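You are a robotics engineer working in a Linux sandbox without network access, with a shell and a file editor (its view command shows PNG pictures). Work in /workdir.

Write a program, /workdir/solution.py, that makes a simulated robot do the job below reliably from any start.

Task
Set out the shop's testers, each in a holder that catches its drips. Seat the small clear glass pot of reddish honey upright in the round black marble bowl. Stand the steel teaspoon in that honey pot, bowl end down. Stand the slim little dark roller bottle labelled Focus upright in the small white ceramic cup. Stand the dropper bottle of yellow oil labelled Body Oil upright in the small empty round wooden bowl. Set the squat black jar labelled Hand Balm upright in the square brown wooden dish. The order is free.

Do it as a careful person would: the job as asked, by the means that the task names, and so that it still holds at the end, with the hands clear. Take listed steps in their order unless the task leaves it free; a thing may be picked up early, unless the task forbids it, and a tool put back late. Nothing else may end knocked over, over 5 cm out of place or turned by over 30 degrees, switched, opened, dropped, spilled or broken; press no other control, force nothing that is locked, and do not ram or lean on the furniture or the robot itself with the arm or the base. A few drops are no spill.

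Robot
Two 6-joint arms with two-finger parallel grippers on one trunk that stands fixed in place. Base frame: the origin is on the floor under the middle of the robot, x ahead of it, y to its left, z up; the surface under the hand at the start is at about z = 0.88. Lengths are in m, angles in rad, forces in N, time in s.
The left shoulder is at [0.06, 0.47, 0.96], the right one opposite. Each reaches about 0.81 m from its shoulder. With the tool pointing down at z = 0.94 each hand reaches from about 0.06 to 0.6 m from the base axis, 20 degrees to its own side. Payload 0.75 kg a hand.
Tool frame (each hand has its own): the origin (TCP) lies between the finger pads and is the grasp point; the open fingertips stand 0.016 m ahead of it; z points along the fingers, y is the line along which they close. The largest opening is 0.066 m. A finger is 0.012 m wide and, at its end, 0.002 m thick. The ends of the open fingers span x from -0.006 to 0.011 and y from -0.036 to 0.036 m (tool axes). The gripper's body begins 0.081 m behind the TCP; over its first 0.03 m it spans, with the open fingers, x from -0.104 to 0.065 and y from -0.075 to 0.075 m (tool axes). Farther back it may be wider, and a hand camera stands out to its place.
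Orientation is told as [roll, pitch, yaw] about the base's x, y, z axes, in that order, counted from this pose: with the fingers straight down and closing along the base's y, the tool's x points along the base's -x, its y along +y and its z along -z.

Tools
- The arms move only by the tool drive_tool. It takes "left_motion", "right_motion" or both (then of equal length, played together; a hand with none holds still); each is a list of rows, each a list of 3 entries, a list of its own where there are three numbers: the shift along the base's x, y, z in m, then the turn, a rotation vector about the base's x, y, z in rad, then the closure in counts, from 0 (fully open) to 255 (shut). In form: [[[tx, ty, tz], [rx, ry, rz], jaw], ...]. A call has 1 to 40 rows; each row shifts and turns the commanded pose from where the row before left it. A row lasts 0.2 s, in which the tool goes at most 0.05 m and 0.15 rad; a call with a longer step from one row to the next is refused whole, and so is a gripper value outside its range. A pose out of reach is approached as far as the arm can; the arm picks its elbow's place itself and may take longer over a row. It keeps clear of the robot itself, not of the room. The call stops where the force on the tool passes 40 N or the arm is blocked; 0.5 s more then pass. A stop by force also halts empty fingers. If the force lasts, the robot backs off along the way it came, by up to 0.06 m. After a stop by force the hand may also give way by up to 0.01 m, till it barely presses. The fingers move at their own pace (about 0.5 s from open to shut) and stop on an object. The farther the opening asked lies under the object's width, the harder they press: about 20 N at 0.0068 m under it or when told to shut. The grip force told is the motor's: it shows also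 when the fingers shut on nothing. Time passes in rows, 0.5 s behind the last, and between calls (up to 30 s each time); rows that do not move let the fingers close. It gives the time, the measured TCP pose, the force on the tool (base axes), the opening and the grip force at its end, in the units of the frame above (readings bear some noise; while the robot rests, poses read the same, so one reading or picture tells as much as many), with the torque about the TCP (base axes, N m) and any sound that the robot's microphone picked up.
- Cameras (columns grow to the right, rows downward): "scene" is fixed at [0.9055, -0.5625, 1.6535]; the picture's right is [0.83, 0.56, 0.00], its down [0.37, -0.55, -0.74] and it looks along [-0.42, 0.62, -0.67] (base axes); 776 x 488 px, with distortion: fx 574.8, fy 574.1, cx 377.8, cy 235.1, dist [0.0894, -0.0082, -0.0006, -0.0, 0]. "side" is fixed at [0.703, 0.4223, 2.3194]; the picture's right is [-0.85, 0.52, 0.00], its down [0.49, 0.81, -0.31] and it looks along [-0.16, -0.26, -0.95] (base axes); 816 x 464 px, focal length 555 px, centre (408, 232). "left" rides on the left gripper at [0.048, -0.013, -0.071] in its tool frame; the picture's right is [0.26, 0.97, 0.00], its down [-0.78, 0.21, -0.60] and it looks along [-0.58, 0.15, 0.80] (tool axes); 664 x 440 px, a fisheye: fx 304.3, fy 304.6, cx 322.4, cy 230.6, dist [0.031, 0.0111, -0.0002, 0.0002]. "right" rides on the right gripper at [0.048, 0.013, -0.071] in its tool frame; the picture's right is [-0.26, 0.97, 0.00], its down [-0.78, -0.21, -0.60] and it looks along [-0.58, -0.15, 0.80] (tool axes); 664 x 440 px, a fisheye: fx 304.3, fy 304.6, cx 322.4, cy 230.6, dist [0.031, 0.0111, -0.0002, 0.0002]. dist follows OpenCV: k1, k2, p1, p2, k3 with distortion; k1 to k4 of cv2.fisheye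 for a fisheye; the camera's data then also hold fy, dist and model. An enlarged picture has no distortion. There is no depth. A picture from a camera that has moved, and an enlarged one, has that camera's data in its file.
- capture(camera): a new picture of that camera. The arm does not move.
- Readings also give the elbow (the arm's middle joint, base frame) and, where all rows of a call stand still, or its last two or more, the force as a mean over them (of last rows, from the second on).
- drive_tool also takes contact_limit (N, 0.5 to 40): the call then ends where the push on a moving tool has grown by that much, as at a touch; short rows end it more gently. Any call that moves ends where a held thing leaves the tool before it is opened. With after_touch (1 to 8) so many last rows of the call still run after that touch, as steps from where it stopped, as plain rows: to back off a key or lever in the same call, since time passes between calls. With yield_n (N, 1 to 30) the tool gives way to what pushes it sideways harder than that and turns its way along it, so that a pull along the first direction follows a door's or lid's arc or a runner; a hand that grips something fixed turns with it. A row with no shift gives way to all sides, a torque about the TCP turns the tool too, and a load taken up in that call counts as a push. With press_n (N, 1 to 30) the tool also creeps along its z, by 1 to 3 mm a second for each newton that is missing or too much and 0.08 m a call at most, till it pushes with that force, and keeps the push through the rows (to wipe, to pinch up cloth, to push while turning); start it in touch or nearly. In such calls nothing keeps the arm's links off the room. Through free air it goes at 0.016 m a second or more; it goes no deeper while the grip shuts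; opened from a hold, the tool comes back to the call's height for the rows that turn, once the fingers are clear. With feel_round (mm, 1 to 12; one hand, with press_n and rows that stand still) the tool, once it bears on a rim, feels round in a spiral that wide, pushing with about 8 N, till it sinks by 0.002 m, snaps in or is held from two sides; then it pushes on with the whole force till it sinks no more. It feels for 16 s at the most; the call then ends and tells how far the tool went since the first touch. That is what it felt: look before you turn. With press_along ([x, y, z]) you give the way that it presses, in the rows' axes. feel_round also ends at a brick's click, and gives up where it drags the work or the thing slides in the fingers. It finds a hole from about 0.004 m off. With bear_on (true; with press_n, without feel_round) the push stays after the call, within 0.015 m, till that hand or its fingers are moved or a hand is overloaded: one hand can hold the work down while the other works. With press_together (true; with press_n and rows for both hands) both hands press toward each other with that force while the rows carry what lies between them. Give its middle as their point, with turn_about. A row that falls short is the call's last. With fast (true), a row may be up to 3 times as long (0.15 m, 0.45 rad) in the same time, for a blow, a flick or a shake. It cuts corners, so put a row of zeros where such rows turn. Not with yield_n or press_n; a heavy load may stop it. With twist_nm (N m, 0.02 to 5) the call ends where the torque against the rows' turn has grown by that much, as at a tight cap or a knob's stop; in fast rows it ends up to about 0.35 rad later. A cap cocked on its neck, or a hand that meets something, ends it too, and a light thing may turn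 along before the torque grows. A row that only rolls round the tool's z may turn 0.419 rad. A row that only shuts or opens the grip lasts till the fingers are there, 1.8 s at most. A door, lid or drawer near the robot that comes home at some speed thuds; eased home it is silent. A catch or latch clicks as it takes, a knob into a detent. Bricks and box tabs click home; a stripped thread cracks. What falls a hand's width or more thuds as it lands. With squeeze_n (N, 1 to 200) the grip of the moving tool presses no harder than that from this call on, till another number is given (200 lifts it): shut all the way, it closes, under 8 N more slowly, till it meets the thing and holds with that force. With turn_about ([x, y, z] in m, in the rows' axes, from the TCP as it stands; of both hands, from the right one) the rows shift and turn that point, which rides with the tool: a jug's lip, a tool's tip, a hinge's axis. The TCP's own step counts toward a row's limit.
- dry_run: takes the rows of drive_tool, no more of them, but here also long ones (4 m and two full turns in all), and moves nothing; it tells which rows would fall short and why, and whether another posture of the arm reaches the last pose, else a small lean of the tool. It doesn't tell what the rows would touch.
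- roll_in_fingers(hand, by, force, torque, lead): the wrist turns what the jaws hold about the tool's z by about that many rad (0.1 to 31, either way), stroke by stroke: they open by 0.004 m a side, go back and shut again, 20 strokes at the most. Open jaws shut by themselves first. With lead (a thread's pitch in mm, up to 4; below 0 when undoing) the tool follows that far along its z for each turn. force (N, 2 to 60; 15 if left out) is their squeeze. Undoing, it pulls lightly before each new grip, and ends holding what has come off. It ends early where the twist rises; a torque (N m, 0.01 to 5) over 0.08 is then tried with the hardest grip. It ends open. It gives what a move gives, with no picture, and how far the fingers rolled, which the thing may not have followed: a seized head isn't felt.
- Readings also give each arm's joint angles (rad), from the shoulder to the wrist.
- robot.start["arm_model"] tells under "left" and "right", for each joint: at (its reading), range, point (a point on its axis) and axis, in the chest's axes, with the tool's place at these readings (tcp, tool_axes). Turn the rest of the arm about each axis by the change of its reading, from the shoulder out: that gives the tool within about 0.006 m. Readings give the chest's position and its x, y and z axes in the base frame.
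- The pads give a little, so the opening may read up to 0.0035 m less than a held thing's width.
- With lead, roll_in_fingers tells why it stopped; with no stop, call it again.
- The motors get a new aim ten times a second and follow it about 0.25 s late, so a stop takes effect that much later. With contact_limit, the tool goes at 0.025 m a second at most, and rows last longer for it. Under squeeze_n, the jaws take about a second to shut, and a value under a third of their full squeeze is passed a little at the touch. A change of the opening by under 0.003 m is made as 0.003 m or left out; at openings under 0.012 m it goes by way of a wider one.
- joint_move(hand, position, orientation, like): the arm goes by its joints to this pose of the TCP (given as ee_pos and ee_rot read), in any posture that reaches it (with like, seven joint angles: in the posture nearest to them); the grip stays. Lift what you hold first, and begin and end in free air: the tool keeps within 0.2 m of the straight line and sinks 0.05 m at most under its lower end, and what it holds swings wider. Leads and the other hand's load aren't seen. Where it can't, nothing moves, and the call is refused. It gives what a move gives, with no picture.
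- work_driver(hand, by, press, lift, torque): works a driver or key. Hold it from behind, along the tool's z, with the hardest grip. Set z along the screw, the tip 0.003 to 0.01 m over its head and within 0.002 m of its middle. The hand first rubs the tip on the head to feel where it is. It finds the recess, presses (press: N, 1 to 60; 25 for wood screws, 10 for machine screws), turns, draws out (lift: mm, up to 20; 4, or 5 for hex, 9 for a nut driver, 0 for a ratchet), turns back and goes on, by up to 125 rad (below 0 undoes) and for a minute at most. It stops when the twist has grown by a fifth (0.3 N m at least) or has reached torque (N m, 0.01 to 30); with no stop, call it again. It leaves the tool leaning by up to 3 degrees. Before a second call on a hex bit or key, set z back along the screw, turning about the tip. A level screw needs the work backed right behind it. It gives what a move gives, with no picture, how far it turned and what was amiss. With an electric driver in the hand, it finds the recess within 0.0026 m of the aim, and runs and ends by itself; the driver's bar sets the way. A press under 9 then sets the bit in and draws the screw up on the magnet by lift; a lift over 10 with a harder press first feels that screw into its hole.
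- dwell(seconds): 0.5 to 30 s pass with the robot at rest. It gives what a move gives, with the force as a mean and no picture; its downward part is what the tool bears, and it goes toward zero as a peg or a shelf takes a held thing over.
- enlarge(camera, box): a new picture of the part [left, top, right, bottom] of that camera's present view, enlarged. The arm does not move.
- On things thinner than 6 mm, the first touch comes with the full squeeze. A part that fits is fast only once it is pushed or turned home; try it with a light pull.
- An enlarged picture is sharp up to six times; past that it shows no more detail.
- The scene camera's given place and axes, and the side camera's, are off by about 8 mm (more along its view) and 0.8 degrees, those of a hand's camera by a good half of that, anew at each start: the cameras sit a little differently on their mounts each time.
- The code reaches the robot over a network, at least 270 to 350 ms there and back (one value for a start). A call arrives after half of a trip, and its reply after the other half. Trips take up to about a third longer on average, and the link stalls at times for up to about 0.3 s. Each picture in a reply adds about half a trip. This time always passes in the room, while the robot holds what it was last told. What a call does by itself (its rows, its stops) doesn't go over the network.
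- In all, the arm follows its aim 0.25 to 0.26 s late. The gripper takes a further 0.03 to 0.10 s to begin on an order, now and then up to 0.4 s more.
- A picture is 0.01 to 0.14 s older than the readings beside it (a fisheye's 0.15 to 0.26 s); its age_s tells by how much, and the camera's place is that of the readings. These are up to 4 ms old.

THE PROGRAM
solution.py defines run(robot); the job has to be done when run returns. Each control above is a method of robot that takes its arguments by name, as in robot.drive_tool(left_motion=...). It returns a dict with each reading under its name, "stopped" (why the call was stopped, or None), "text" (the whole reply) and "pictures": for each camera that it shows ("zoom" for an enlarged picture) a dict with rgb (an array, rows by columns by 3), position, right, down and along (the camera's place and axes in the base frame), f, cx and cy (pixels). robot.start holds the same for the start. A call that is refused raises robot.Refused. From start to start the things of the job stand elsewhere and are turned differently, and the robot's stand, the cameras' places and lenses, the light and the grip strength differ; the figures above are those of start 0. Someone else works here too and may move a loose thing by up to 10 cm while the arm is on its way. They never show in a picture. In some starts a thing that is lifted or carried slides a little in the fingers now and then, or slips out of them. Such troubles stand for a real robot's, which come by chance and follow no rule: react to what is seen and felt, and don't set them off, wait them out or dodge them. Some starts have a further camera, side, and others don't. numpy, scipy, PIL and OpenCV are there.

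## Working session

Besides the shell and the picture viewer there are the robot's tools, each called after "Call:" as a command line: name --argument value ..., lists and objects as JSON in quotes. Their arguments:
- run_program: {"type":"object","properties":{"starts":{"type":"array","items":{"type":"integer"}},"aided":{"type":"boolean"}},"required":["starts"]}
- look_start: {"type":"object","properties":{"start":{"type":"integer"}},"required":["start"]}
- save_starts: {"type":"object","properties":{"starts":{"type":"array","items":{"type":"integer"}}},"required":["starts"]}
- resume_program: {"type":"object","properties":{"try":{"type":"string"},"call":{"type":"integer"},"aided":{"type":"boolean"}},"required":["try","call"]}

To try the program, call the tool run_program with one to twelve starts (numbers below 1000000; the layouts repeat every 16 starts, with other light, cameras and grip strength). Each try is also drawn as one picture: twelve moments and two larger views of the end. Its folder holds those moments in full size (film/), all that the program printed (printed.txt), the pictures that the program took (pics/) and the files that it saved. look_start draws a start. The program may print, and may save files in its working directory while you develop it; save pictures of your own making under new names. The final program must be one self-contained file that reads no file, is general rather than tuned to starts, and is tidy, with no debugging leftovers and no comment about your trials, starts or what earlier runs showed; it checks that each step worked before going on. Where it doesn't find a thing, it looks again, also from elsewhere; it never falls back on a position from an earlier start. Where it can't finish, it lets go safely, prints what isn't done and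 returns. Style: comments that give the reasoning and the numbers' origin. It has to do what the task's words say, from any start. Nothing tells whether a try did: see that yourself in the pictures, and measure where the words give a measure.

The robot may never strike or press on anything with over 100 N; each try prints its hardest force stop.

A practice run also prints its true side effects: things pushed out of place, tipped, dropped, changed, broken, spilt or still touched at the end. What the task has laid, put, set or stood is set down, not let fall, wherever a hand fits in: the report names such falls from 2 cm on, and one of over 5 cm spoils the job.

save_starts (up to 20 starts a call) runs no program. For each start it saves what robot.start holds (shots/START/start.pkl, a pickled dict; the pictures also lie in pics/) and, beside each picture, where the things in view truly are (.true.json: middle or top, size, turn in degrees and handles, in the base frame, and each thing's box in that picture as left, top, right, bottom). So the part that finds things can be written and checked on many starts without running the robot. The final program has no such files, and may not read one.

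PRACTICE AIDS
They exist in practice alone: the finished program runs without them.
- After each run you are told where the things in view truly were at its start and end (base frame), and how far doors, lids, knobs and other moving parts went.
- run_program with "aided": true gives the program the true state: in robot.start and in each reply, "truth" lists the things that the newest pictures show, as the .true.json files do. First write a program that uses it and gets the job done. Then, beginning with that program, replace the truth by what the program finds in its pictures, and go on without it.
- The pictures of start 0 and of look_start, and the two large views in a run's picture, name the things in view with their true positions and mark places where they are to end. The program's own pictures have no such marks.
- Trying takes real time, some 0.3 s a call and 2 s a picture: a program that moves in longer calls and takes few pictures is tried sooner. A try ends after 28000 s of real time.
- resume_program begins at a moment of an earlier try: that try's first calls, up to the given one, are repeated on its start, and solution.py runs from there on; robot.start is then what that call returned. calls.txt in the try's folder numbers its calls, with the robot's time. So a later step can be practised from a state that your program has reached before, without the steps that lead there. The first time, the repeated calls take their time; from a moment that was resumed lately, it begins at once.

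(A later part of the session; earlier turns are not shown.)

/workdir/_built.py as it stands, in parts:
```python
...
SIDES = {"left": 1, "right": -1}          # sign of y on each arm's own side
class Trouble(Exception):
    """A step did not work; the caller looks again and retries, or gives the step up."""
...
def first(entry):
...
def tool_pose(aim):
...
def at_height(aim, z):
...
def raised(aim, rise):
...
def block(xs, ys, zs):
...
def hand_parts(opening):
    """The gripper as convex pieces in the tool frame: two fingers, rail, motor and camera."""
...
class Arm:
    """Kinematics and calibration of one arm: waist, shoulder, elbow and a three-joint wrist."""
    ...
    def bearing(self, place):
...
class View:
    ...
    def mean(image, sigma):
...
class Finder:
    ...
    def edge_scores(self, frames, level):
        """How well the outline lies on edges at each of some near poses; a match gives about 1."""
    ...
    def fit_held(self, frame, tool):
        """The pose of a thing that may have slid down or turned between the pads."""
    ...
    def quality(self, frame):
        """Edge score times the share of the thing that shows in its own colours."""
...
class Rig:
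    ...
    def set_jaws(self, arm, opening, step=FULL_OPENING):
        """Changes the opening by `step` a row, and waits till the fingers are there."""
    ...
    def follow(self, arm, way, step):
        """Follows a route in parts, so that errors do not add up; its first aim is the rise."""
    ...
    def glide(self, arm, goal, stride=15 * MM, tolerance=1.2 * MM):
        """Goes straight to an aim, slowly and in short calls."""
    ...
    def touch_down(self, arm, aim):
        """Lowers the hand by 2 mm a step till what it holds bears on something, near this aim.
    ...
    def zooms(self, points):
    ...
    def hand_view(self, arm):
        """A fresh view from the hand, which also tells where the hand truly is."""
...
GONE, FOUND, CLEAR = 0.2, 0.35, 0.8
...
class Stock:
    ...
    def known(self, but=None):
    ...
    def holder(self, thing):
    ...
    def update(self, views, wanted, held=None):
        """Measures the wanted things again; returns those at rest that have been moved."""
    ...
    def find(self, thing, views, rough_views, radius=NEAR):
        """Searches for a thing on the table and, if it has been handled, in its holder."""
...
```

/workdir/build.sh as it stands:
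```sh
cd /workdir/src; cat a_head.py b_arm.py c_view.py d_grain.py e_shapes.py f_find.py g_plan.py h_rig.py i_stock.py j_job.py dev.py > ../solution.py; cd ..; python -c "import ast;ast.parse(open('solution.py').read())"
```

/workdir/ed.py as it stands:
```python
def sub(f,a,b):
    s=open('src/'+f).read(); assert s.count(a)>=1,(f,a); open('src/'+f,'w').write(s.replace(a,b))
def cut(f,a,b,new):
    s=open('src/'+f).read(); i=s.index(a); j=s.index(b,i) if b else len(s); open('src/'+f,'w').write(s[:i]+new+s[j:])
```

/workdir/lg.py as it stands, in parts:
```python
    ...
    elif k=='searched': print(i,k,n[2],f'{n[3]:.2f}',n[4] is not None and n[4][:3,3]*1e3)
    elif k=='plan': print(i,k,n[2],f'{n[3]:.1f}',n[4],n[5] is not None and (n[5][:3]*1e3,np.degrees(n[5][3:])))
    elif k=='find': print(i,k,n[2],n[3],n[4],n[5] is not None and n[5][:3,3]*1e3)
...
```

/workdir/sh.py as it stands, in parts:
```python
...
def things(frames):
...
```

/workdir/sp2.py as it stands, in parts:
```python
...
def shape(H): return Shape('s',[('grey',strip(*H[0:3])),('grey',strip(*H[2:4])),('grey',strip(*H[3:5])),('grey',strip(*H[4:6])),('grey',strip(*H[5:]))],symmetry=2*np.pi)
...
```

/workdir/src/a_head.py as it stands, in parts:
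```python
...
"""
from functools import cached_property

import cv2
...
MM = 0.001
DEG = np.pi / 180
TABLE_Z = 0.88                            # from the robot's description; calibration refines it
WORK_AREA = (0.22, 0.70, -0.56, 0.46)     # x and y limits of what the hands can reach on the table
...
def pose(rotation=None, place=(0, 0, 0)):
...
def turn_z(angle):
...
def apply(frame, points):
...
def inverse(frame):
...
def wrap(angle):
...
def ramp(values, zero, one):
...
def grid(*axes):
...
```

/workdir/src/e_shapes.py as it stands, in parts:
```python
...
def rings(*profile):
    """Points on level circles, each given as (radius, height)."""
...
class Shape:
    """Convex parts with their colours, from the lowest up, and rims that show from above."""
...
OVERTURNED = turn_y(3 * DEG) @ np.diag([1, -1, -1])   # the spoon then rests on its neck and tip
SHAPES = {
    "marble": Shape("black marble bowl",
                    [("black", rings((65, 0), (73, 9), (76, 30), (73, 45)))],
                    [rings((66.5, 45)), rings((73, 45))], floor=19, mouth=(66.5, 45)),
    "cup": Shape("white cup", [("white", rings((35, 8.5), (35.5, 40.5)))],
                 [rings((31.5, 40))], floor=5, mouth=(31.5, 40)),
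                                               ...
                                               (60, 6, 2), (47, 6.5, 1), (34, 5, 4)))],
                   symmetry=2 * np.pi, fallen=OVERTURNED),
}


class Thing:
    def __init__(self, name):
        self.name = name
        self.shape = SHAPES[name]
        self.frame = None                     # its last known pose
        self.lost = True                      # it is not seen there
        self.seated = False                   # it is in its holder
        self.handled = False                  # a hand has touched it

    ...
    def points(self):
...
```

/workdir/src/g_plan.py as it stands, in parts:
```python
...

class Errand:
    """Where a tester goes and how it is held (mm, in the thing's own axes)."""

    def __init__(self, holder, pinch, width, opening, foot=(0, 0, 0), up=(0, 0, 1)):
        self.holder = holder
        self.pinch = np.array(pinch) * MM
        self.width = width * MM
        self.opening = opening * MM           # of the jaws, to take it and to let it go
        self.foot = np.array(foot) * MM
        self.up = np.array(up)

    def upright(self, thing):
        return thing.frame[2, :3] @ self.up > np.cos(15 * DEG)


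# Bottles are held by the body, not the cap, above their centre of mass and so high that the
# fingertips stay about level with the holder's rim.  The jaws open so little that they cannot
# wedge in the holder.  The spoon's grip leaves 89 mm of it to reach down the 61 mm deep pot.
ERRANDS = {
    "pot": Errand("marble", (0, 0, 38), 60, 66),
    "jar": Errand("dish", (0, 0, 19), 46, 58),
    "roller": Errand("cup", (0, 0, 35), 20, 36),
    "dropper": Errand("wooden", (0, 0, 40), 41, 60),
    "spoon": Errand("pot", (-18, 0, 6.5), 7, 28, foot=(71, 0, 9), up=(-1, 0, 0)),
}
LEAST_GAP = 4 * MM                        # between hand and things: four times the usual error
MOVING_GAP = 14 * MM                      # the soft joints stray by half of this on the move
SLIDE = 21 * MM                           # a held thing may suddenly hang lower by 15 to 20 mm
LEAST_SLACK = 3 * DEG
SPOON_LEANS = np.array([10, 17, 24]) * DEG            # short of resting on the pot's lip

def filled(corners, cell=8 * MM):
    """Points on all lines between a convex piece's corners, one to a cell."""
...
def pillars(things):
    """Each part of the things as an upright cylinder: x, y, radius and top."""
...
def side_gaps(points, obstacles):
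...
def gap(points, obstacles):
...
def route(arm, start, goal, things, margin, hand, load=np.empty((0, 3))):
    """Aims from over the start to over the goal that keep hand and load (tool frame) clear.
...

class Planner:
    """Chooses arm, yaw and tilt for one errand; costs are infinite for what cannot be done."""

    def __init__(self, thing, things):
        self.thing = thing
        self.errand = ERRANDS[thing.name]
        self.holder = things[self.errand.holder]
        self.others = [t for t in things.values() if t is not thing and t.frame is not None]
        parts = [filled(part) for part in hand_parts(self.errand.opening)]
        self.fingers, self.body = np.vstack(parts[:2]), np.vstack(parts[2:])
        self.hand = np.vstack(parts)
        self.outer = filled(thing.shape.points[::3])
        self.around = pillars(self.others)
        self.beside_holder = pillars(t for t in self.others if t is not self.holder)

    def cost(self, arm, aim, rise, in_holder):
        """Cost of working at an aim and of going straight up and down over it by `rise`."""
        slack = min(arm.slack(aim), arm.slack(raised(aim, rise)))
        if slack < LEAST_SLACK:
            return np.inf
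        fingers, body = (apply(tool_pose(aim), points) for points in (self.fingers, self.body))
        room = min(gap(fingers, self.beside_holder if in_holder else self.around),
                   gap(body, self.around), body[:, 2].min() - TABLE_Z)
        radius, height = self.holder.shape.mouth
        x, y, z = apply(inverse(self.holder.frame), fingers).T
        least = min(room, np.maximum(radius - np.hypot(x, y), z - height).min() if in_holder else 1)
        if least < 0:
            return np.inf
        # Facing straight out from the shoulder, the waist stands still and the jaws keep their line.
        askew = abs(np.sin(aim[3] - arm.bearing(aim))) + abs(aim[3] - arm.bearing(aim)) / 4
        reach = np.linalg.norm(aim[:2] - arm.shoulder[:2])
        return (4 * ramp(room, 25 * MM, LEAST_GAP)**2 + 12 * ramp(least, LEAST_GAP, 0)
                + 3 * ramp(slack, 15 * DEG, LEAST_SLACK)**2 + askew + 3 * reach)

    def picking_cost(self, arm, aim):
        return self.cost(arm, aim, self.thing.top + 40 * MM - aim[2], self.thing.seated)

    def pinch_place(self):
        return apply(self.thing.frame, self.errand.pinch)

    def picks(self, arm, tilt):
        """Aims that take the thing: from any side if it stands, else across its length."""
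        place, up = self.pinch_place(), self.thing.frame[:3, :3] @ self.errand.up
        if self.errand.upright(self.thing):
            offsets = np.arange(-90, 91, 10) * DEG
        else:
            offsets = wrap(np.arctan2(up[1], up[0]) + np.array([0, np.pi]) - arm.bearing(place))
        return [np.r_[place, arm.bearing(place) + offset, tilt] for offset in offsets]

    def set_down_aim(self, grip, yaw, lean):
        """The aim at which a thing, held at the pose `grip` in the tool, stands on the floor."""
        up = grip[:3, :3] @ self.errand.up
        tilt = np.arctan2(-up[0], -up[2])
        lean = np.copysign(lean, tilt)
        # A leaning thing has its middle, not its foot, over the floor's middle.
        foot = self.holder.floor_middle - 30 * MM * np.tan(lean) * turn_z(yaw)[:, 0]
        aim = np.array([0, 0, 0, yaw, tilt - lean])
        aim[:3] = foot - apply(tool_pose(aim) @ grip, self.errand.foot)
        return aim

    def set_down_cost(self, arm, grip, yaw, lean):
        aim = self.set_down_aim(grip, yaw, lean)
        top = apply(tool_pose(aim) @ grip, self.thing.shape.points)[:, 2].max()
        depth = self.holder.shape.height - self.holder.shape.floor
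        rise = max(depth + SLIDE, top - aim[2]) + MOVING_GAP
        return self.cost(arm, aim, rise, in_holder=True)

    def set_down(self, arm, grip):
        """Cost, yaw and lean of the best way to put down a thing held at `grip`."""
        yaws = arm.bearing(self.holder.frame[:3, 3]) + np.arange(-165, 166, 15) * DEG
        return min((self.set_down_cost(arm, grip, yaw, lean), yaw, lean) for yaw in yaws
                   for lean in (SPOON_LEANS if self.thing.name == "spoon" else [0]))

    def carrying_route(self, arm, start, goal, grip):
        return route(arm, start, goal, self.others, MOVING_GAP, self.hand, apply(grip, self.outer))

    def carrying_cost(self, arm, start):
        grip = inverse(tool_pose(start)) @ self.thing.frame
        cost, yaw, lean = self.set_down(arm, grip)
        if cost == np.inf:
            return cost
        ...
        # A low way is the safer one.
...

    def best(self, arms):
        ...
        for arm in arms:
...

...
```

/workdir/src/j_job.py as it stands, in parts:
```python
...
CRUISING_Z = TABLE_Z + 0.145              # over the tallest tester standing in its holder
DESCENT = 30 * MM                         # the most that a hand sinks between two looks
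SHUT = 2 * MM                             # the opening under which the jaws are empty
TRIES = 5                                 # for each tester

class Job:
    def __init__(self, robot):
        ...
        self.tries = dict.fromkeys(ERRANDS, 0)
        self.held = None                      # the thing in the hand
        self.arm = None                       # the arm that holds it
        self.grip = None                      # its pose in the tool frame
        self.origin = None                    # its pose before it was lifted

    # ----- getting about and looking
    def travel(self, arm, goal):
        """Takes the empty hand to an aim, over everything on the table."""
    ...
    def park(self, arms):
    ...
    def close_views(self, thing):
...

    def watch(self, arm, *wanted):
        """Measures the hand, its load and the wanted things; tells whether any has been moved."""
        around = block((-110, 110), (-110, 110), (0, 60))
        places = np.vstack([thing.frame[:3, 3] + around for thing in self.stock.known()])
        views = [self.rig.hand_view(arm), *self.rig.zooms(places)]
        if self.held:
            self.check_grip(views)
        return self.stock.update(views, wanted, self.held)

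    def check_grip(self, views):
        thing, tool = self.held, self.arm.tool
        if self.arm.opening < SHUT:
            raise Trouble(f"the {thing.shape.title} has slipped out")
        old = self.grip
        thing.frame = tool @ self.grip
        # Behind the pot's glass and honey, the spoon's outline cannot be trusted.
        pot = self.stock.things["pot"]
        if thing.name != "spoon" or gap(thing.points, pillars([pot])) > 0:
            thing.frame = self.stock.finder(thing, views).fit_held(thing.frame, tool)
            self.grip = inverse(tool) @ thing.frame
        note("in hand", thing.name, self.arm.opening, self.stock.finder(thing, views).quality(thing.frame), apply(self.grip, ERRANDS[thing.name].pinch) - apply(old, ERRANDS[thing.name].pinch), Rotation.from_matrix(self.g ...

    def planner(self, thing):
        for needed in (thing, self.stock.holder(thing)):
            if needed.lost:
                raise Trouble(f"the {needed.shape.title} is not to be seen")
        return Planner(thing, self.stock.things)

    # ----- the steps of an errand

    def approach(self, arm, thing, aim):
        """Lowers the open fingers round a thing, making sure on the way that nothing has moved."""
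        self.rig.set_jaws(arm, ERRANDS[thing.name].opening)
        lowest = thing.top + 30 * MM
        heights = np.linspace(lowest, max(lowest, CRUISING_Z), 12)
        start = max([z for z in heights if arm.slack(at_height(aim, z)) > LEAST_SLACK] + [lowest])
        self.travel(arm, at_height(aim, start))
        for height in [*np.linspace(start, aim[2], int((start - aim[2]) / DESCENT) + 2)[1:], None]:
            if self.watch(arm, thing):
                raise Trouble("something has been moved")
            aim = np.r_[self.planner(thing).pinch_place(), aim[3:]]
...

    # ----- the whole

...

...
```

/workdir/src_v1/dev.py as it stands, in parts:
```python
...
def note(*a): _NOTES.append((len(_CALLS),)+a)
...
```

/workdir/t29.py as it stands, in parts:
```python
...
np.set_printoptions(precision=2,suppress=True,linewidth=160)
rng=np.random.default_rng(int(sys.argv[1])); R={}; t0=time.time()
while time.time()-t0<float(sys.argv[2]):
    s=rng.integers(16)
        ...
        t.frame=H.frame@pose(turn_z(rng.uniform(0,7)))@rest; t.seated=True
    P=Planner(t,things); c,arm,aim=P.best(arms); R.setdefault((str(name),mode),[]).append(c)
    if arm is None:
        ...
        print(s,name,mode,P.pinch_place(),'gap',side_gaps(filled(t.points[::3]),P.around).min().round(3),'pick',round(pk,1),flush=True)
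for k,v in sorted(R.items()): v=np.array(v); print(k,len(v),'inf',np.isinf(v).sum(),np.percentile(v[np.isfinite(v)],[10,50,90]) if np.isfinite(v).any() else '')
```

```bash
cd /workdir && python - <<'E'
from ed import *
sub('a_head.py','from functools import cached_property\n','from collections import namedtuple\nfrom functools import cached_property\n')
sub('e_shapes.py','''    def __init__(self, name):
        self.name = name
        self.shape = SHAPES[name]
        self.frame = None                     # its last known pose
        self.lost = True                      # it is not seen there
''','''    def __init__(self, name, frame=None):
        self.name = name
        self.shape = SHAPES.get(name, SPOT)
        self.frame = frame                    # its last known pose
        self.lost = frame is None             # it is not seen there
''')
sub('e_shapes.py','''fallen=OVERTURNED),
}
''','''fallen=OVERTURNED),
}
# A free spot of the table, where a thing can be set down for a while, is a holder with no rim.
SPOT = Shape("free spot", [(None, rings((1, -1), (1, 0)))], mouth=(np.inf, 0))
''')
cut('g_plan.py','class Errand:','LEAST_GAP =','''class Errand:
    """Where a tester goes and how it is held (mm, in the thing's own axes)."""

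    def __init__(self, holder, pinches, width, opening, foot=(0, 0, 0), up=(0, 0, 1)):
        self.holder = holder
        self.pinches = np.array(pinches) * MM  # the first is the best; the others serve at need
        self.width = width * MM
        self.opening = opening * MM           # of the jaws, to take it and to let it go
        self.foot = np.array(foot) * MM
        self.up = np.array(up)

    def upright(self, thing):
        return thing.frame[2, :3] @ self.up > np.cos(15 * DEG)


# Bottles are held by the body, above their centre of mass and so high that the fingertips stay
# about level with the holder's rim.  The jaws open so little that they cannot wedge in the
# holder.  The spoon's grip leaves 89 mm of it to reach down the 61 mm deep pot.
ERRANDS = {
    "pot": Errand("marble", [38 * Z], 60, 66),
    "jar": Errand("dish", [19 * Z], 46, 58),
    "roller": Errand("cup", [35 * Z, 42 * Z, 25 * Z, 56 * Z, 14 * Z], 20, 36),
    "dropper": Errand("wooden", [40 * Z, 51 * Z, 28 * Z, 16 * Z], 41, 60),
    "spoon": Errand("pot", [(-18, 0, 6.5), (-6, 0, 8.7), (-27, 0, 5.5)], 7, 28,
                    foot=(71, 0, 9), up=-X),
}
Plan = namedtuple("Plan", "target pinch opening")
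''')
cut('g_plan.py','class Planner:',None,'''class Planner:
    """Chooses arm, yaw and tilt for one plan; costs are infinite for what cannot be done."""

    def __init__(self, thing, things, plan):
        self.thing = thing
        self.plan = plan
        self.errand = ERRANDS[thing.name]
        self.holder = things[self.errand.holder]
        self.others = [t for t in things.values() if t is not thing and t.frame is not None]
        parts = [filled(part) for part in hand_parts(plan.opening)]
        self.fingers, self.body = np.vstack(parts[:2]), np.vstack(parts[2:])
        self.hand = np.vstack(parts)
        self.outer = filled(thing.shape.points[::3])
        self.around = pillars(self.others)
        self.beside_holder = pillars(t for t in self.others if t is not self.holder)

    def cost(self, arm, aim, rise, in_holder, load=np.empty((0, 3))):
        """Cost of working at an aim and of going straight up and down over it by `rise`."""
        slack = min(arm.slack(aim), arm.slack(raised(aim, rise)))
        if slack < LEAST_SLACK:
            return np.inf
        fingers, body, load = (apply(tool_pose(aim), p) for p in (self.fingers, self.body, load))
        room = min(gap(np.vstack([fingers, load]), self.beside_holder if in_holder else self.around),
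                   gap(body, self.around), body[:, 2].min() - TABLE_Z)
        radius, height = self.holder.shape.mouth
        x, y, z = apply(inverse(self.holder.frame), fingers).T
        least = min(room, np.maximum(radius - np.hypot(x, y), z - height).min() if in_holder else 1)
        if least < 0:
            return np.inf
        # Facing straight out from the shoulder, the waist stands still and the jaws keep their line.
        askew = abs(np.sin(aim[3] - arm.bearing(aim))) + abs(aim[3] - arm.bearing(aim)) / 4
        reach = np.linalg.norm(aim[:2] - arm.shoulder[:2])
        return (4 * ramp(room, 25 * MM, LEAST_GAP)**2 + 12 * ramp(least, LEAST_GAP, 0)
                + 3 * ramp(slack, 15 * DEG, LEAST_SLACK)**2 + askew + 3 * reach)

    def pinch_place(self):
        return apply(self.thing.frame, self.plan.pinch)

    def picks(self, arm, tilt):
        """Aims that take the thing: from any side if it stands, else across its length."""
        place, up = self.pinch_place(), self.thing.frame[:3, :3] @ self.errand.up
        if self.errand.upright(self.thing):
            offsets = np.arange(-90, 91, 10) * DEG
        else:
            offsets = wrap(np.arctan2(up[1], up[0]) + np.array([0, np.pi]) - arm.bearing(place))
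        return [np.r_[place, arm.bearing(place) + offset, tilt] for offset in offsets]

    def picking_cost(self, arm, aim):
        return self.cost(arm, aim, self.thing.top + 40 * MM - aim[2], self.thing.seated)

    def set_down_aim(self, grip, yaw, lean):
        """The aim at which a thing, held at the pose `grip` in the tool, stands on the target."""
        foot, up = self.errand.foot, self.errand.up
        if self.thing.name == "spoon" and self.plan.target is not self.holder:
            # On the table it lies, with that face up which is toward the hand.
            up, foot = inverse(self.thing.shape.rests[int(grip[2, 2] > 0)])[:3, 2:].T
        tilt = np.arctan2(-grip[0, :3] @ up, -grip[2, :3] @ up)
        lean = np.copysign(lean, tilt)
        aim = np.array([0, 0, 0, yaw, tilt - lean])
        # A leaning thing has its middle, not its foot, over the floor's middle.
        aim[:3] = (self.plan.target.floor_middle - 30 * MM * np.tan(lean) * turn_z(yaw)[:, 0]
                   - apply(tool_pose(aim) @ grip, foot))
        return aim

    def set_down_cost(self, arm, grip, yaw, lean):
        aim, load = self.set_down_aim(grip, yaw, lean), apply(grip, self.outer)
        depth = self.plan.target.shape.height - self.plan.target.shape.floor
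        rise = max(depth + SLIDE, apply(tool_pose(aim), load)[:, 2].max() - aim[2]) + MOVING_GAP
        return self.cost(arm, aim, rise, self.plan.target is self.holder, load)

    def set_down(self, arm, grip):
        """Cost, yaw and lean of the best way to put down a thing held at `grip`."""
        yaws = arm.bearing(self.plan.target.floor_middle) + np.arange(-165, 166, 15) * DEG
        return min((self.set_down_cost(arm, grip, yaw, lean), yaw, lean) for yaw in yaws
                   for lean in (SPOON_LEANS if self.plan.target.name == "pot" else [0]))

    def carrying_route(self, arm, start, goal, grip):
        return route(arm, start, goal, self.others, MOVING_GAP, self.hand, apply(grip, self.outer))

    def carrying_cost(self, arm, start, grip):
        cost, yaw, lean = self.set_down(arm, grip)
        if cost == np.inf:
            return cost
        shortfall, way = self.carrying_route(arm, start, self.set_down_aim(grip, yaw, lean), grip)
        # A low way is the safer one.
        return np.inf if shortfall else cost + 15 * (way[:, 2].max() - start[2])

    def whole_cost(self, arm, aim):
        cost = self.picking_cost(arm, aim)
        if cost == np.inf:
            return cost
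        return cost + self.carrying_cost(arm, aim, inverse(tool_pose(aim)) @ self.thing.frame)

    def best(self, arms):
        """Cost, arm and picking aim of the best way to carry out the plan."""
        options = []
        standing = self.errand.upright(self.thing)
        for arm in arms:
            for tilt in np.arange(10, 56, 5) * DEG if standing else np.arange(-45, 51, 5) * DEG:
                for aim in sorted(self.picks(arm, tilt), key=partial(self.picking_cost, arm))[:2]:
                    # At 30 degrees the hand hides least of a standing thing.
                    options.append((self.whole_cost(arm, aim) + 2 * standing * abs(tilt - 30 * DEG),
                                    arm, aim))
        return min(options, key=first)


def free_spots(thing, things):
    """The nearest free spots among the things, where the table is sure to be free of other wares."""
    others = [t for t in things.values() if t is not thing and t.frame is not None]
    middles = np.array([t.frame[:2, 3] for t in [thing, *others]])
    here = np.r_[apply(thing.frame, thing.shape.middle)[:2], TABLE_Z]
    spots = here + grid(*[np.arange(-6, 7) * 35 * MM] * 2, [0])
    room = side_gaps(spots, pillars(others)).min(1) - ERRANDS[thing.name].width / 2
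    among = np.all((spots[:, :2] > middles.min(0) - MM) & (spots[:, :2] < middles.max(0) + MM), 1)
    good = among & (room > 25 * MM) & (spots[:, 0] > WORK_AREA[0] + 50 * MM)
    nearest = sorted(spots[good], key=lambda spot: np.linalg.norm(spot - here))
    return [Thing("spot", pose(place=spot)) for spot in nearest[:6]]


def best_plan(thing, things, arms):
    """Cost, arm, picking aim and plan.  A thing that has fallen may need another grip than the
    usual one, or may have to be stood on the table first and taken anew."""
    errand, best = ERRANDS[thing.name], (np.inf, None, None, None)
    for target in [things[errand.holder], *free_spots(thing, things)]:
        for opening in sorted({errand.opening, min(errand.opening, errand.width + 8 * MM)})[::-1]:
            for rank, pinch in enumerate(errand.pinches):
                plan = Plan(target, pinch, opening)
                cost, arm, aim = Planner(thing, things, plan).best(arms)
                cost += rank + (opening < errand.opening) + 4 * (target.shape is SPOT)
                best = min(best, (cost, arm, aim, plan), key=first)
                if best[0] < ROOMY:
                    return best
        if errand.upright(thing) and best[0] < np.inf:
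            break
    return best


''')
sub('g_plan.py','SPOON_LEANS =','''ROOMY = 12                                # a plan that costs less has nothing marginal in it
SPOON_LEANS =''')
sub('a_head.py','import cached_property\n','import cached_property, partial\n')
s=open('t29.py').read()
s=s.replace("P=Planner(t,things); c,arm,aim=P.best(arms); R.setdefault((str(name),mode),[]).append(c)","t1=time.time(); c,arm,aim,plan=best_plan(t,things,arms); R.setdefault((str(name),mode),[]).append(c); Q.setdefault((str(name),mode),[]).append((time.time()-t1,plan is not None and plan.target.shape is SPOT,plan is not None and plan.pinch is not None and (plan.pinch!=E.pinches[0]).any(),plan is not None and plan.opening<E.opening))")
s=s.replace("R={};","R={}; Q={};")
i=s.index("        pk=min("); j=s.index("for k,v in sorted")
s=s[:i]+"        bad.append((s,name,mode,{k:x.frame for k,x in things.items()}))\n"+s[j:]
s=s.replace("t0=time.time()\n","t0=time.time(); bad=[]\n",1).replace("else '')","else '',np.mean(Q[k],0))")+"pickle.dump(bad,open(f'bad{sys.argv[1]}.pkl','wb'))\n"
open('t29.py','w').write(s)
E
(python t29.py 2 500 > t29.out 2>&1 &) ; python t29.py 1 500; sleep 20; cat t29.out
```

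```text
('dropper', 'in') 28 inf 0 [4.14 4.96 5.55] [0.69 0.   0.   0.  ]
('dropper', 'table') 27 inf 3 [ 5.9   7.13 10.66] [2.58 0.07 0.11 0.04]
('jar', 'in') 14 inf 2 [5.14 5.45 9.76] [0.61 0.   0.   0.  ]
('jar', 'table') 13 inf 2 [ 4.16  5.6  10.75] [0.59 0.   0.   0.  ]
('pot', 'in') 11 inf 4 [ 6.17  6.61 11.32] [0.6  0.09 0.   0.  ]
('pot', 'table') 14 inf 3 [ 6.66  7.42 13.58] [1.2 0.  0.  0. ]
('roller', 'in') 28 inf 3 [ 6.4   8.62 11.81] [1.26 0.   0.43 0.  ]
('roller', 'table') 43 inf 11 [ 7.11 10.29 13.67] [5.04 0.07 0.35 0.07]
('spoon', 'table') 23 inf 0 [ 8.1   8.4  11.43] [4.66 1.   0.   0.09]
('dropper', 'in') 27 inf 1 [4.32 5.05 5.66] [0.88 0.   0.04 0.  ]
('dropper', 'table') 42 inf 5 [ 5.96  7.19 12.1 ] [3.01 0.05 0.1  0.12]
('jar', 'in') 14 inf 1 [ 4.21  5.4  14.15] [0.84 0.   0.   0.  ]
('jar', 'table') 16 inf 1 [ 5.12  6.39 14.98] [1.01 0.   0.   0.06]
('pot', 'in') 4 inf 1 [6.63 7.84 9.97] [0.61 0.25 0.   0.  ]
('pot', 'table') 23 inf 11 [ 6.72  9.01 22.16] [0.82 0.   0.   0.  ]
('roller', 'in') 20 inf 4 [ 6.89  9.63 11.79] [1.56 0.05 0.5  0.05]
('roller', 'table') 29 inf 5 [ 7.73  9.65 12.87] [3.85 0.   0.55 0.1 ]
('spoon', 'table') 34 inf 1 [ 7.85  8.41 11.77] [4.32 0.97 0.03 0.09]
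```

```bash
cd /workdir && python - <<'E'
from ed import *
sub('g_plan.py','''        room = min(gap(np.vstack([fingers, load]), self.beside_holder if in_holder else self.around),
                   gap(body, self.around), body[:, 2].min() - TABLE_Z)
''','''        room = min(gap(body, self.around), body[:, 2].min() - TABLE_Z,
                   gap(fingers, self.beside_holder) if in_holder
                   else gap(np.vstack([fingers, load]), self.around))
''')
E
cat > t30.py <<'E'
from off import *
S=load(); globals().update({k:v for k,v in S.__dict__.items() if k[0]!='_'})
np.set_printoptions(precision=2,suppress=True,linewidth=160)
B=[b for f in ('bad1.pkl','bad2.pkl') for b in pickle.load(open(f,'rb'))]
for s,name,mode,F in B:
    if name=='spoon': continue
    start=pickle.load(open(f'shots/{s}/start.pkl','rb')); arms=[Arm(k,start) for k in SIDES]
    things={n:Thing(n,f) for n,f in F.items()}; t=things[name]; t.seated=mode=='in'; E=ERRANDS[name]
    ok=set(); reach=set()
    for pinch in E.pinches:
        P=Planner(t,things,Plan(things[E.holder],pinch,min(E.opening,E.width+.008)))
        for a in arms:
            for tl in np.arange(-45,51,5)*DEG:
                for x in P.picks(a,tl):
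                    g=inverse(tool_pose(x))@t.frame; sd=round(P.set_down_aim(g,0,0)[4]/DEG)
                    if P.picking_cost(a,x)<np.inf: ok.add(sd)
                    if a.slack(x)>LEAST_SLACK and a.slack(raised(x,.06))>LEAST_SLACK: reach.add(sd)
    up=t.frame[:3,2]
    f=lambda S_:(min([v for v in S_ if v>0],default=None),max([v for v in S_ if v<0],default=None))
    print(s,name,mode,P.pinch_place()[:2],'dir',round(np.arctan2(up[1],up[0])/DEG),'gap',round(side_gaps(filled(t.points[::3]),P.around).min()*1e3),'ok',f(ok),'reach',f(reach),'spots',len(free_spots(t,things)))
E
python t30.py | awk 'NR<=45'
```

```text
14 dropper table [0.4  0.17] dir 98 gap 1 ok (105, -100) reach (45, -40) spots 6
1 roller in [ 0.57 -0.06] dir -89 gap -35 ok (7, None) reach (7, None) spots 6
7 pot in [0.5  0.06] dir -80 gap -74 ok (115, -115) reach (115, -115) spots 6
14 pot table [0.34 0.  ] dir -20 gap 11 ok (95, -95) reach (95, -90) spots 4
1 jar table [ 0.46 -0.11] dir 11 gap 23 ok (90, -85) reach (90, -85) spots 6
11 roller table [ 0.42 -0.15] dir -89 gap 9 ok (110, -110) reach (45, -40) spots 5
9 roller table [ 0.43 -0.04] dir -158 gap 7 ok (None, None) reach (45, -40) spots 6
11 pot in [ 0.56 -0.05] dir -25 gap -74 ok (None, None) reach (None, None) spots 5
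1 roller table [ 0.44 -0.07] dir -14 gap 36 ok (90, -85) reach (90, -90) spots 6
13 jar in [ 0.46 -0.28] dir -152 gap -58 ok (None, -55) reach (None, -55) spots 6
1 roller table [ 0.47 -0.14] dir 81 gap 22 ok (85, -80) reach (85, -80) spots 6
14 pot table [ 0.38 -0.02] dir 67 gap 3 ok (95, -95) reach (45, -40) spots 6
1 roller in [ 0.57 -0.06] dir 80 gap -35 ok (98, -93) reach (88, -88) spots 6
14 jar in [ 0.32 -0.33] dir -153 gap -59 ok (None, -50) reach (None, -50) spots 6
0 roller in [ 0.51 -0.09] dir 116 gap -34 ok (None, None) reach (1, -4) spots 6
0 jar table [ 0.32 -0.13] dir -128 gap 31 ok (None, -55) reach (None, -55) spots 6
3 dropper table [0.34 0.16] dir 74 gap 16 ok (65, -55) reach (45, -40) spots 6
4 pot in [0.52 0.06] dir 52 gap -74 ok (135, None) reach (135, None) spots 6
13 roller table [ 0.57 -0.14] dir -49 gap 11 ok (None, None) reach (None, None) spots 6
15 roller table [ 0.42 -0.18] dir -107 gap 8 ok (120, -115) reach (45, -40) spots 6
9 roller table [ 0.36 -0.04] dir 8 gap 16 ok (80, -75) reach (80, -80) spots 6
4 dropper table [0.45 0.17] dir -166 gap 14 ok (65, -55) reach (45, -40) spots 6
12 pot table [0.46 0.15] dir -21 gap 7 ok (85, -85) reach (85, -80) spots 6
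12 roller table [ 0.49 -0.08] dir 11 gap 14 ok (100, -100) reach (100, -100) spots 6
5 pot in [0.5  0.04] dir -72 gap -74 ok (115, -115) reach (115, -115) spots 6
12 roller table [ 0.55 -0.08] dir 15 gap 11 ok (None, None) reach (115, -110) spots 6
6 roller table [ 0.38 -0.11] dir 4 gap 5 ok (75, -65) reach (60, -60) spots 6
7 roller table [ 0.39 -0.15] dir 67 gap 19 ok (70, -65) reach (60, -60) spots 6
14 roller table [ 0.37 -0.06] dir 43 gap 8 ok (85, -80) reach (80, -80) spots 6
5 pot table [0.36 0.04] dir -26 gap 23 ok (90, -85) reach (85, -85) spots 5
8 dropper table [0.36 0.19] dir 64 gap 4 ok (75, -65) reach (45, -40) spots 6
7 pot table [ 0.49 -0.05] dir 125 gap 1 ok (None, None) reach (45, -40) spots 3
5 pot table [0.38 0.08] dir -111 gap 9 ok (None, None) reach (45, -40) spots 6
15 pot table [ 0.41 -0.05] dir -23 gap 8 ok (100, -100) reach (95, -95) spots 3
14 roller table [ 0.41 -0.22] dir 33 gap 10 ok (105, None) reach (60, None) spots 6
6 roller table [ 0.37 -0.16] dir 58 gap 7 ok (95, -85) reach (60, -60) spots 6
12 pot table [0.44 0.09] dir 88 gap 9 ok (90, -90) reach (45, -40) spots 6
6 dropper table [0.37 0.31] dir -122 gap 4 ok (None, None) reach (45, -40) spots 6
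11 pot table [0.35 0.  ] dir 122 gap 16 ok (100, -85) reach (95, -50) spots 3
0 roller in [ 0.51 -0.09] dir -48 gap -33 ok (None, None) reach (87, None) spots 6
1 roller in [ 0.57 -0.06] dir 129 gap -35 ok (1, -1) reach (1, -1) spots 6
9 roller table [ 0.33 -0.12] dir 63 gap 16 ok (75, -65) reach (45, -40) spots 6
11 pot table [0.42 0.  ] dir 80 gap 25 ok (70, -105) reach (45, -40) spots 3
7 pot table [0.36 0.03] dir 5 gap 15 ok (90, -85) reach (85, -85) spots 6
12 dropper table [0.47 0.22] dir -21 gap 9 ok (None, None) reach (70, -70) spots 6
```

```bash
cd /workdir && python - <<'E'
from ed import *
sub('g_plan.py','''Plan = namedtuple("Plan", "target pinch opening")
''','''Plan = namedtuple("Plan", "target laid pinch opening")    # laid: set down lying, not standing
''')
cut('g_plan.py','    def set_down_aim(','    def set_down(self','''    def set_down_aim(self, grip, yaw, lean):
        """The aim at which a thing, held at the pose `grip` in the tool, rests on the target."""
        up = grip[:3, :3] @ self.errand.up
        tilt = np.arctan2(-up[0], -up[2])
        lean = np.copysign(lean, tilt)
        aim = np.array([0, 0, 0, yaw, tilt - lean])
        frame = tool_pose(aim) @ grip
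        if self.plan.laid:
            foot = at_height(apply(frame, self.thing.shape.middle), apply(frame, self.outer)[:, 2].min())
        else:
            # A leaning thing has its middle, not its foot, over the floor's middle.
            foot = apply(frame, self.errand.foot) + 30 * MM * np.tan(lean) * turn_z(yaw)[:, 0]
        aim[:3] = self.plan.target.floor_middle - foot
        return aim

    def set_down_cost(self, arm, grip, yaw, lean):
        aim, load = self.set_down_aim(grip, yaw, lean), apply(grip, self.outer)
        depth = self.plan.target.shape.height - self.plan.target.shape.floor
        rise = max(depth + SLIDE, apply(tool_pose(aim), load)[:, 2].max() - aim[2]) + MOVING_GAP
        # A lying bottle is best taken again with its head toward the shoulder.
        head = (tool_pose(aim) @ grip)[:3, :3] @ self.errand.up @ turn_z(arm.bearing(aim))[:, 0]
        return (self.cost(arm, aim, rise, self.plan.target is self.holder, load)
                + 3 * self.plan.laid * (1 + head))

''')
sub('g_plan.py','''        return min((self.set_down_cost(arm, grip, yaw, lean), yaw, lean) for yaw in yaws
                   for lean in (SPOON_LEANS if self.plan.target.name == "pot" else [0]))
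''','''        leans = SPOON_LEANS if self.plan.target.name == "pot" else [90 * DEG * self.plan.laid]
        return min((self.set_down_cost(arm, grip, yaw, lean), yaw, lean)
                   for yaw in yaws for lean in leans)
''')
sub('g_plan.py','''def free_spots(thing, things):
    """The nearest free spots among the things, where the table is sure to be free of other wares."""
''','''def free_spots(thing, things):
    """Targets on the table, each with whether the thing is laid there; standing comes first.

    They lie among the things of the job, where the table is sure to be free of other wares.
    """
''')
cut('g_plan.py','    return [Thing("spot"',None,'''    return [(Thing("spot", pose(place=spot)), laid)
            for laid in ([True] if thing.name == "spoon" else [False, True]) for spot in nearest[:6]]


def best_plan(thing, things, arms):
    """Cost, arm, picking aim and plan.

    A fallen thing may need another grip than the usual, or a stop on the table to be taken anew.
    """
    errand, best = ERRANDS[thing.name], (np.inf, None, None, None)
    for target, laid in [(things[errand.holder], False), *free_spots(thing, things)]:
        for opening in sorted({errand.opening, min(errand.opening, errand.width + 8 * MM)})[::-1]:
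            for rank, pinch in enumerate(errand.pinches):
                plan = Plan(target, laid, pinch, opening)
                cost, arm, aim = Planner(thing, things, plan).best(arms)
                cost += rank + (opening < errand.opening) + 4 * (target.shape is SPOT) + 6 * laid
                best = min(best, (cost, arm, aim, plan), key=first)
                if best[0] < ROOMY:
                    return best
        if best[0] < np.inf and (target.shape is SPOT or errand.upright(thing)):
            break
    return best


''')
# job
sub('j_job.py','''        self.held = None                      # the thing in the hand
''','''        self.plan = None                      # of the errand in hand
        self.held = None                      # the thing in the hand
''')
sub('j_job.py','''        self.origin = None                    # its pose before it was lifted
''','''        self.grip_seen = True                 # whether the last pictures bore that pose out
''')
cut('j_job.py','    def watch(','    # ----- the whole','''    def watch(self, arm, *wanted):
        """Measures the hand, its load and the wanted things; returns those that have been moved."""
        around = block((-110, 110), (-110, 110), (0, 60))
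        places = np.vstack([thing.frame[:3, 3] + around for thing in self.stock.known()])
        views = [self.rig.hand_view(arm), *self.rig.zooms(places)]
        if self.held:
            self.check_grip(views)
        return self.stock.update(views, wanted, self.held)

    def check_grip(self, views):
        thing, tool = self.held, self.arm.tool
        if self.arm.opening < SHUT:
            raise Trouble(f"the {thing.shape.title} has slipped out")
        old = self.grip
        thing.frame = tool @ self.grip
        # Behind the pot's glass and honey, the spoon's outline cannot be trusted.
        pot = self.stock.things["pot"]
        if thing.name != "spoon" or gap(thing.points, pillars([pot])) > 0:
            finder = self.stock.finder(thing, views)
            thing.frame = finder.fit_held(thing.frame, tool)
            self.grip = inverse(tool) @ thing.frame
            self.grip_seen = finder.edge_scores(thing.frame[None], 1)[0] > GONE
        note("in hand", thing.name, self.arm.opening, self.stock.finder(thing, views).quality(thing.frame), apply(self.grip, self.plan.pinch) - apply(old, self.plan.pinch), Rotation.from_matrix(self.grip[:3, :3] @ old[:3, :3].T).as_rotvec()[1], thing.frame)

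    def require(self, *things):
        for thing in things:
            if thing.lost:
                raise Trouble(f"the {thing.shape.title} is not to be seen")

    def planner(self, thing):
        self.require(thing, self.plan.target)
        return Planner(thing, self.stock.things, self.plan)

    # ----- the steps of an errand

    def approach(self, arm, thing, aim):
        """Lowers the open fingers round a thing, making sure on the way that nothing has moved."""
        self.rig.set_jaws(arm, self.plan.opening)
        lowest = thing.top + 30 * MM
        heights = np.linspace(lowest, max(lowest, CRUISING_Z), 12)
        start = max([z for z in heights if arm.slack(at_height(aim, z)) > LEAST_SLACK] + [lowest])
        self.travel(arm, at_height(aim, start))
        for height in [*np.linspace(start, aim[2], int((start - aim[2]) / DESCENT) + 2)[1:], None]:
            moved = self.watch(arm, thing)
            planner = self.planner(thing)
            if thing in moved or moved and planner.whole_cost(arm, aim) == np.inf:
                raise Trouble(f"the {moved[0].shape.title} has been moved")
            aim = np.r_[planner.pinch_place(), aim[3:]]
            aside = np.linalg.norm((aim - arm.aim)[:2])
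            if aside > (4 if height else 2) * MM:
                self.rig.glide(arm, at_height(aim, arm.aim[2]))
            if height:
                self.rig.glide(arm, at_height(aim, height))

    def grasp(self, arm, thing):
        width = ERRANDS[thing.name].width
        # The jaws close slowly, so that the first finger to touch does not knock the thing over.
        self.rig.set_jaws(arm, max(width - 10 * MM, 0), 4 * MM)
        self.rig.set_jaws(arm, 0)
        note("gripped", thing.name, arm.opening)
        thing.handled = True
        if not max(width - 6 * MM, SHUT) < arm.opening < width + 3 * MM:
            self.release(arm, thing)
            raise Trouble(f"the fingers have missed the {thing.shape.title}")
        self.held, self.arm, self.grip = thing, arm, inverse(arm.tool) @ thing.frame
        self.grip[1, 3] -= apply(self.grip, self.plan.pinch)[1]       # the jaws centre it
        thing.seated = False

    def lift(self, arm, thing):
        """Lifts the thing just off the table; if it slides, one try is spent on a better grip."""
        pinch = apply(self.grip, self.plan.pinch)
        self.rig.glide(arm, raised(arm.aim, SLIDE + MOVING_GAP), 20 * MM, np.inf)
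        self.watch(arm)
        slide = np.linalg.norm(apply(self.grip, self.plan.pinch) - pinch)
        if slide > 8 * MM and self.tries[thing.name] == 1:
            raise Trouble(f"the {thing.shape.title} has slid in the fingers")

    def carry(self, arm, thing):
        """Takes the thing to 10 mm over its target's floor; returns the aim to set it down at."""
        moved, stance = True, None
        for _ in range(20):
            planner = self.planner(thing)
            if not self.grip_seen and self.plan.target.shape is not SPOT:
                raise Trouble(f"the {thing.shape.title} does not hang in the fingers as it should")
            if moved or planner.set_down_cost(arm, self.grip, *stance) == np.inf:
                cost, *stance = planner.set_down(arm, self.grip)
                if cost == np.inf:
                    raise Trouble(f"this grip cannot set the {thing.shape.title} down")
            aim = planner.set_down_aim(self.grip, *stance)
            error = arm.aim - aim
            aside = max(np.linalg.norm(error[:2]), 70 * MM * np.abs(error[3:]).max())
            if aside > 20 * MM:
                shortfall, way = planner.carrying_route(arm, arm.aim, aim, self.grip)
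                if shortfall > LEAST_SLACK:
                    raise Trouble(f"there is no way to carry the {thing.shape.title}")
                self.rig.follow(arm, way, 20 * MM)
            elif aside > 4 * MM or error[2] > 14 * MM:
                if aside > 4 * MM:
                    self.rig.glide(arm, raised(aim, max(error[2], 10 * MM)))
                # No push makes up for a shortfall here: the thing may have slid onto the floor.
                self.rig.glide(arm, raised(aim, max(error[2] - DESCENT, 10 * MM)), tolerance=np.inf)
            else:
                return aim
            moved = self.watch(arm, self.plan.target)
        raise Trouble(f"the {thing.shape.title} does not come to rest over its target")

    def set_down(self, arm, thing, aim):
        self.rig.touch_down(arm, aim)
        if arm.opening < SHUT:
            raise Trouble(f"the {thing.shape.title} has slipped out")
        thing.frame = arm.tool @ self.grip
        self.release(arm, thing)

    def release(self, arm, thing):
        """Opens the jaws slowly and takes them straight up off the thing."""
        self.rig.set_jaws(arm, self.plan.opening, 4 * MM)
        self.held, thing.lost = None, True
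        self.rig.glide(arm, at_height(arm.aim, thing.top + 15 * MM), tolerance=4 * MM)

    def run_errand(self, thing):
        self.require(thing, self.stock.holder(thing))
        cost, arm, aim, self.plan = best_plan(thing, self.stock.things, self.rig.arms)
        note("plan", thing.name, cost, arm and arm.side, aim, self.plan and (self.plan.target.name, *self.plan[1:]))
        if cost == np.inf:
            raise Trouble(f"there is no way to take the {thing.shape.title}")
        self.park(other for other in self.rig.arms if other is not arm)
        self.approach(arm, thing, aim)
        self.grasp(arm, thing)
        self.lift(arm, thing)
        self.set_down(arm, thing, self.carry(arm, thing))
        views = [self.rig.hand_view(arm), *self.close_views(self.plan.target)]
        self.stock.update(views, [self.plan.target])
        self.stock.find(thing, views, views)

    def put_back(self):
        """Empties the hand after a trouble: what it still holds is set down on the table."""
        thing, arm = self.held, self.arm
        self.rig.set_jaws(arm, 0)
        if arm.opening < SHUT:
            # It lies somewhere under the hand, which keeps clear of it on leaving.
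            thing.frame = pose(place=[*arm.aim[:2], TABLE_Z])
            self.held, thing.lost = None, True
            return
        self.watch(arm)
        # Where the way to a spot has failed too, the thing is set down where the hand is.
        if self.plan.target.shape is not SPOT:
            for target, laid in free_spots(thing, self.stock.things):
                self.plan = self.plan._replace(target=target, laid=laid)
                if self.planner(thing).carrying_cost(arm, arm.aim, self.grip) < ROOMY:
                    return self.set_down(arm, thing, self.carry(arm, thing))
        self.set_down(arm, thing, raised(arm.aim, TABLE_Z - thing.points[:, 2].min()))

''')
sub('j_job.py','TRIES = 5  ','TRIES = 6  ')
s=open('t29.py').read().replace("plan.target.shape is SPOT,","plan.target.shape is SPOT,plan is not None and plan.laid,")
open('t29.py','w').write(s)
s=open('lg.py').read().replace("np.degrees(n[5][3:])))","np.degrees(n[5][3:])),n[6] and (n[6][0],n[6][1],n[6][2]*1e3,n[6][3]) if len(n)>6 else '')")
open('lg.py','w').write(s)
E
(python t29.py 2 420 > t29.out 2>&1 &) ; python t29.py 1 420; sleep 40; cat t29.out
```

```text
('dropper', 'in') 31 inf 0 [4.23 4.98 5.53] [0.73 0.   0.   0.   0.  ]
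('dropper', 'table') 33 inf 0 [ 5.9   7.24 24.18] [2.71 0.18 0.12 0.24 0.18]
('jar', 'in') 18 inf 0 [ 4.95  5.54 11.41] [0.68 0.11 0.11 0.   0.  ]
('jar', 'table') 15 inf 0 [ 4.21  7.85 15.64] [0.78 0.13 0.13 0.   0.  ]
('pot', 'in') 12 inf 1 [ 6.18  7.62 20.8 ] [0.75 0.33 0.25 0.   0.  ]
('pot', 'table') 14 inf 0 [ 6.69  9.69 19.53] [1.11 0.21 0.21 0.   0.  ]
('roller', 'in') 31 inf 2 [ 6.42  9.35 11.89] [1.26 0.03 0.03 0.48 0.03]
('roller', 'table') 44 inf 3 [ 7.62 11.19 21.34] [4.06 0.25 0.18 0.43 0.18]
('spoon', 'table') 26 inf 0 [7.28 7.81 9.85] [1.38 0.   0.   0.04 0.08]
('dropper', 'in') 32 inf 0 [4.19 5.03 5.74] [0.9  0.03 0.03 0.03 0.  ]
('dropper', 'table') 50 inf 2 [ 6.    7.42 20.58] [2.66 0.12 0.08 0.16 0.14]
('jar', 'in') 15 inf 0 [ 4.26  5.47 15.26] [0.67 0.07 0.07 0.   0.  ]
('jar', 'table') 17 inf 0 [ 5.15  6.55 16.62] [0.74 0.06 0.06 0.   0.06]
('pot', 'in') 6 inf 0 [ 7.08  9.45 20.03] [0.69 0.5  0.33 0.   0.  ]
('pot', 'table') 30 inf 4 [ 6.91 17.6  28.19] [0.97 0.37 0.37 0.   0.  ]
('roller', 'in') 21 inf 3 [ 7.05  9.63 12.17] [1.81 0.1  0.05 0.52 0.1 ]
('roller', 'table') 36 inf 1 [ 7.95 10.49 19.7 ] [2.73 0.14 0.14 0.61 0.17]
('spoon', 'table') 38 inf 2 [7.33 7.92 9.75] [1.28 0.   0.   0.   0.  ]
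```

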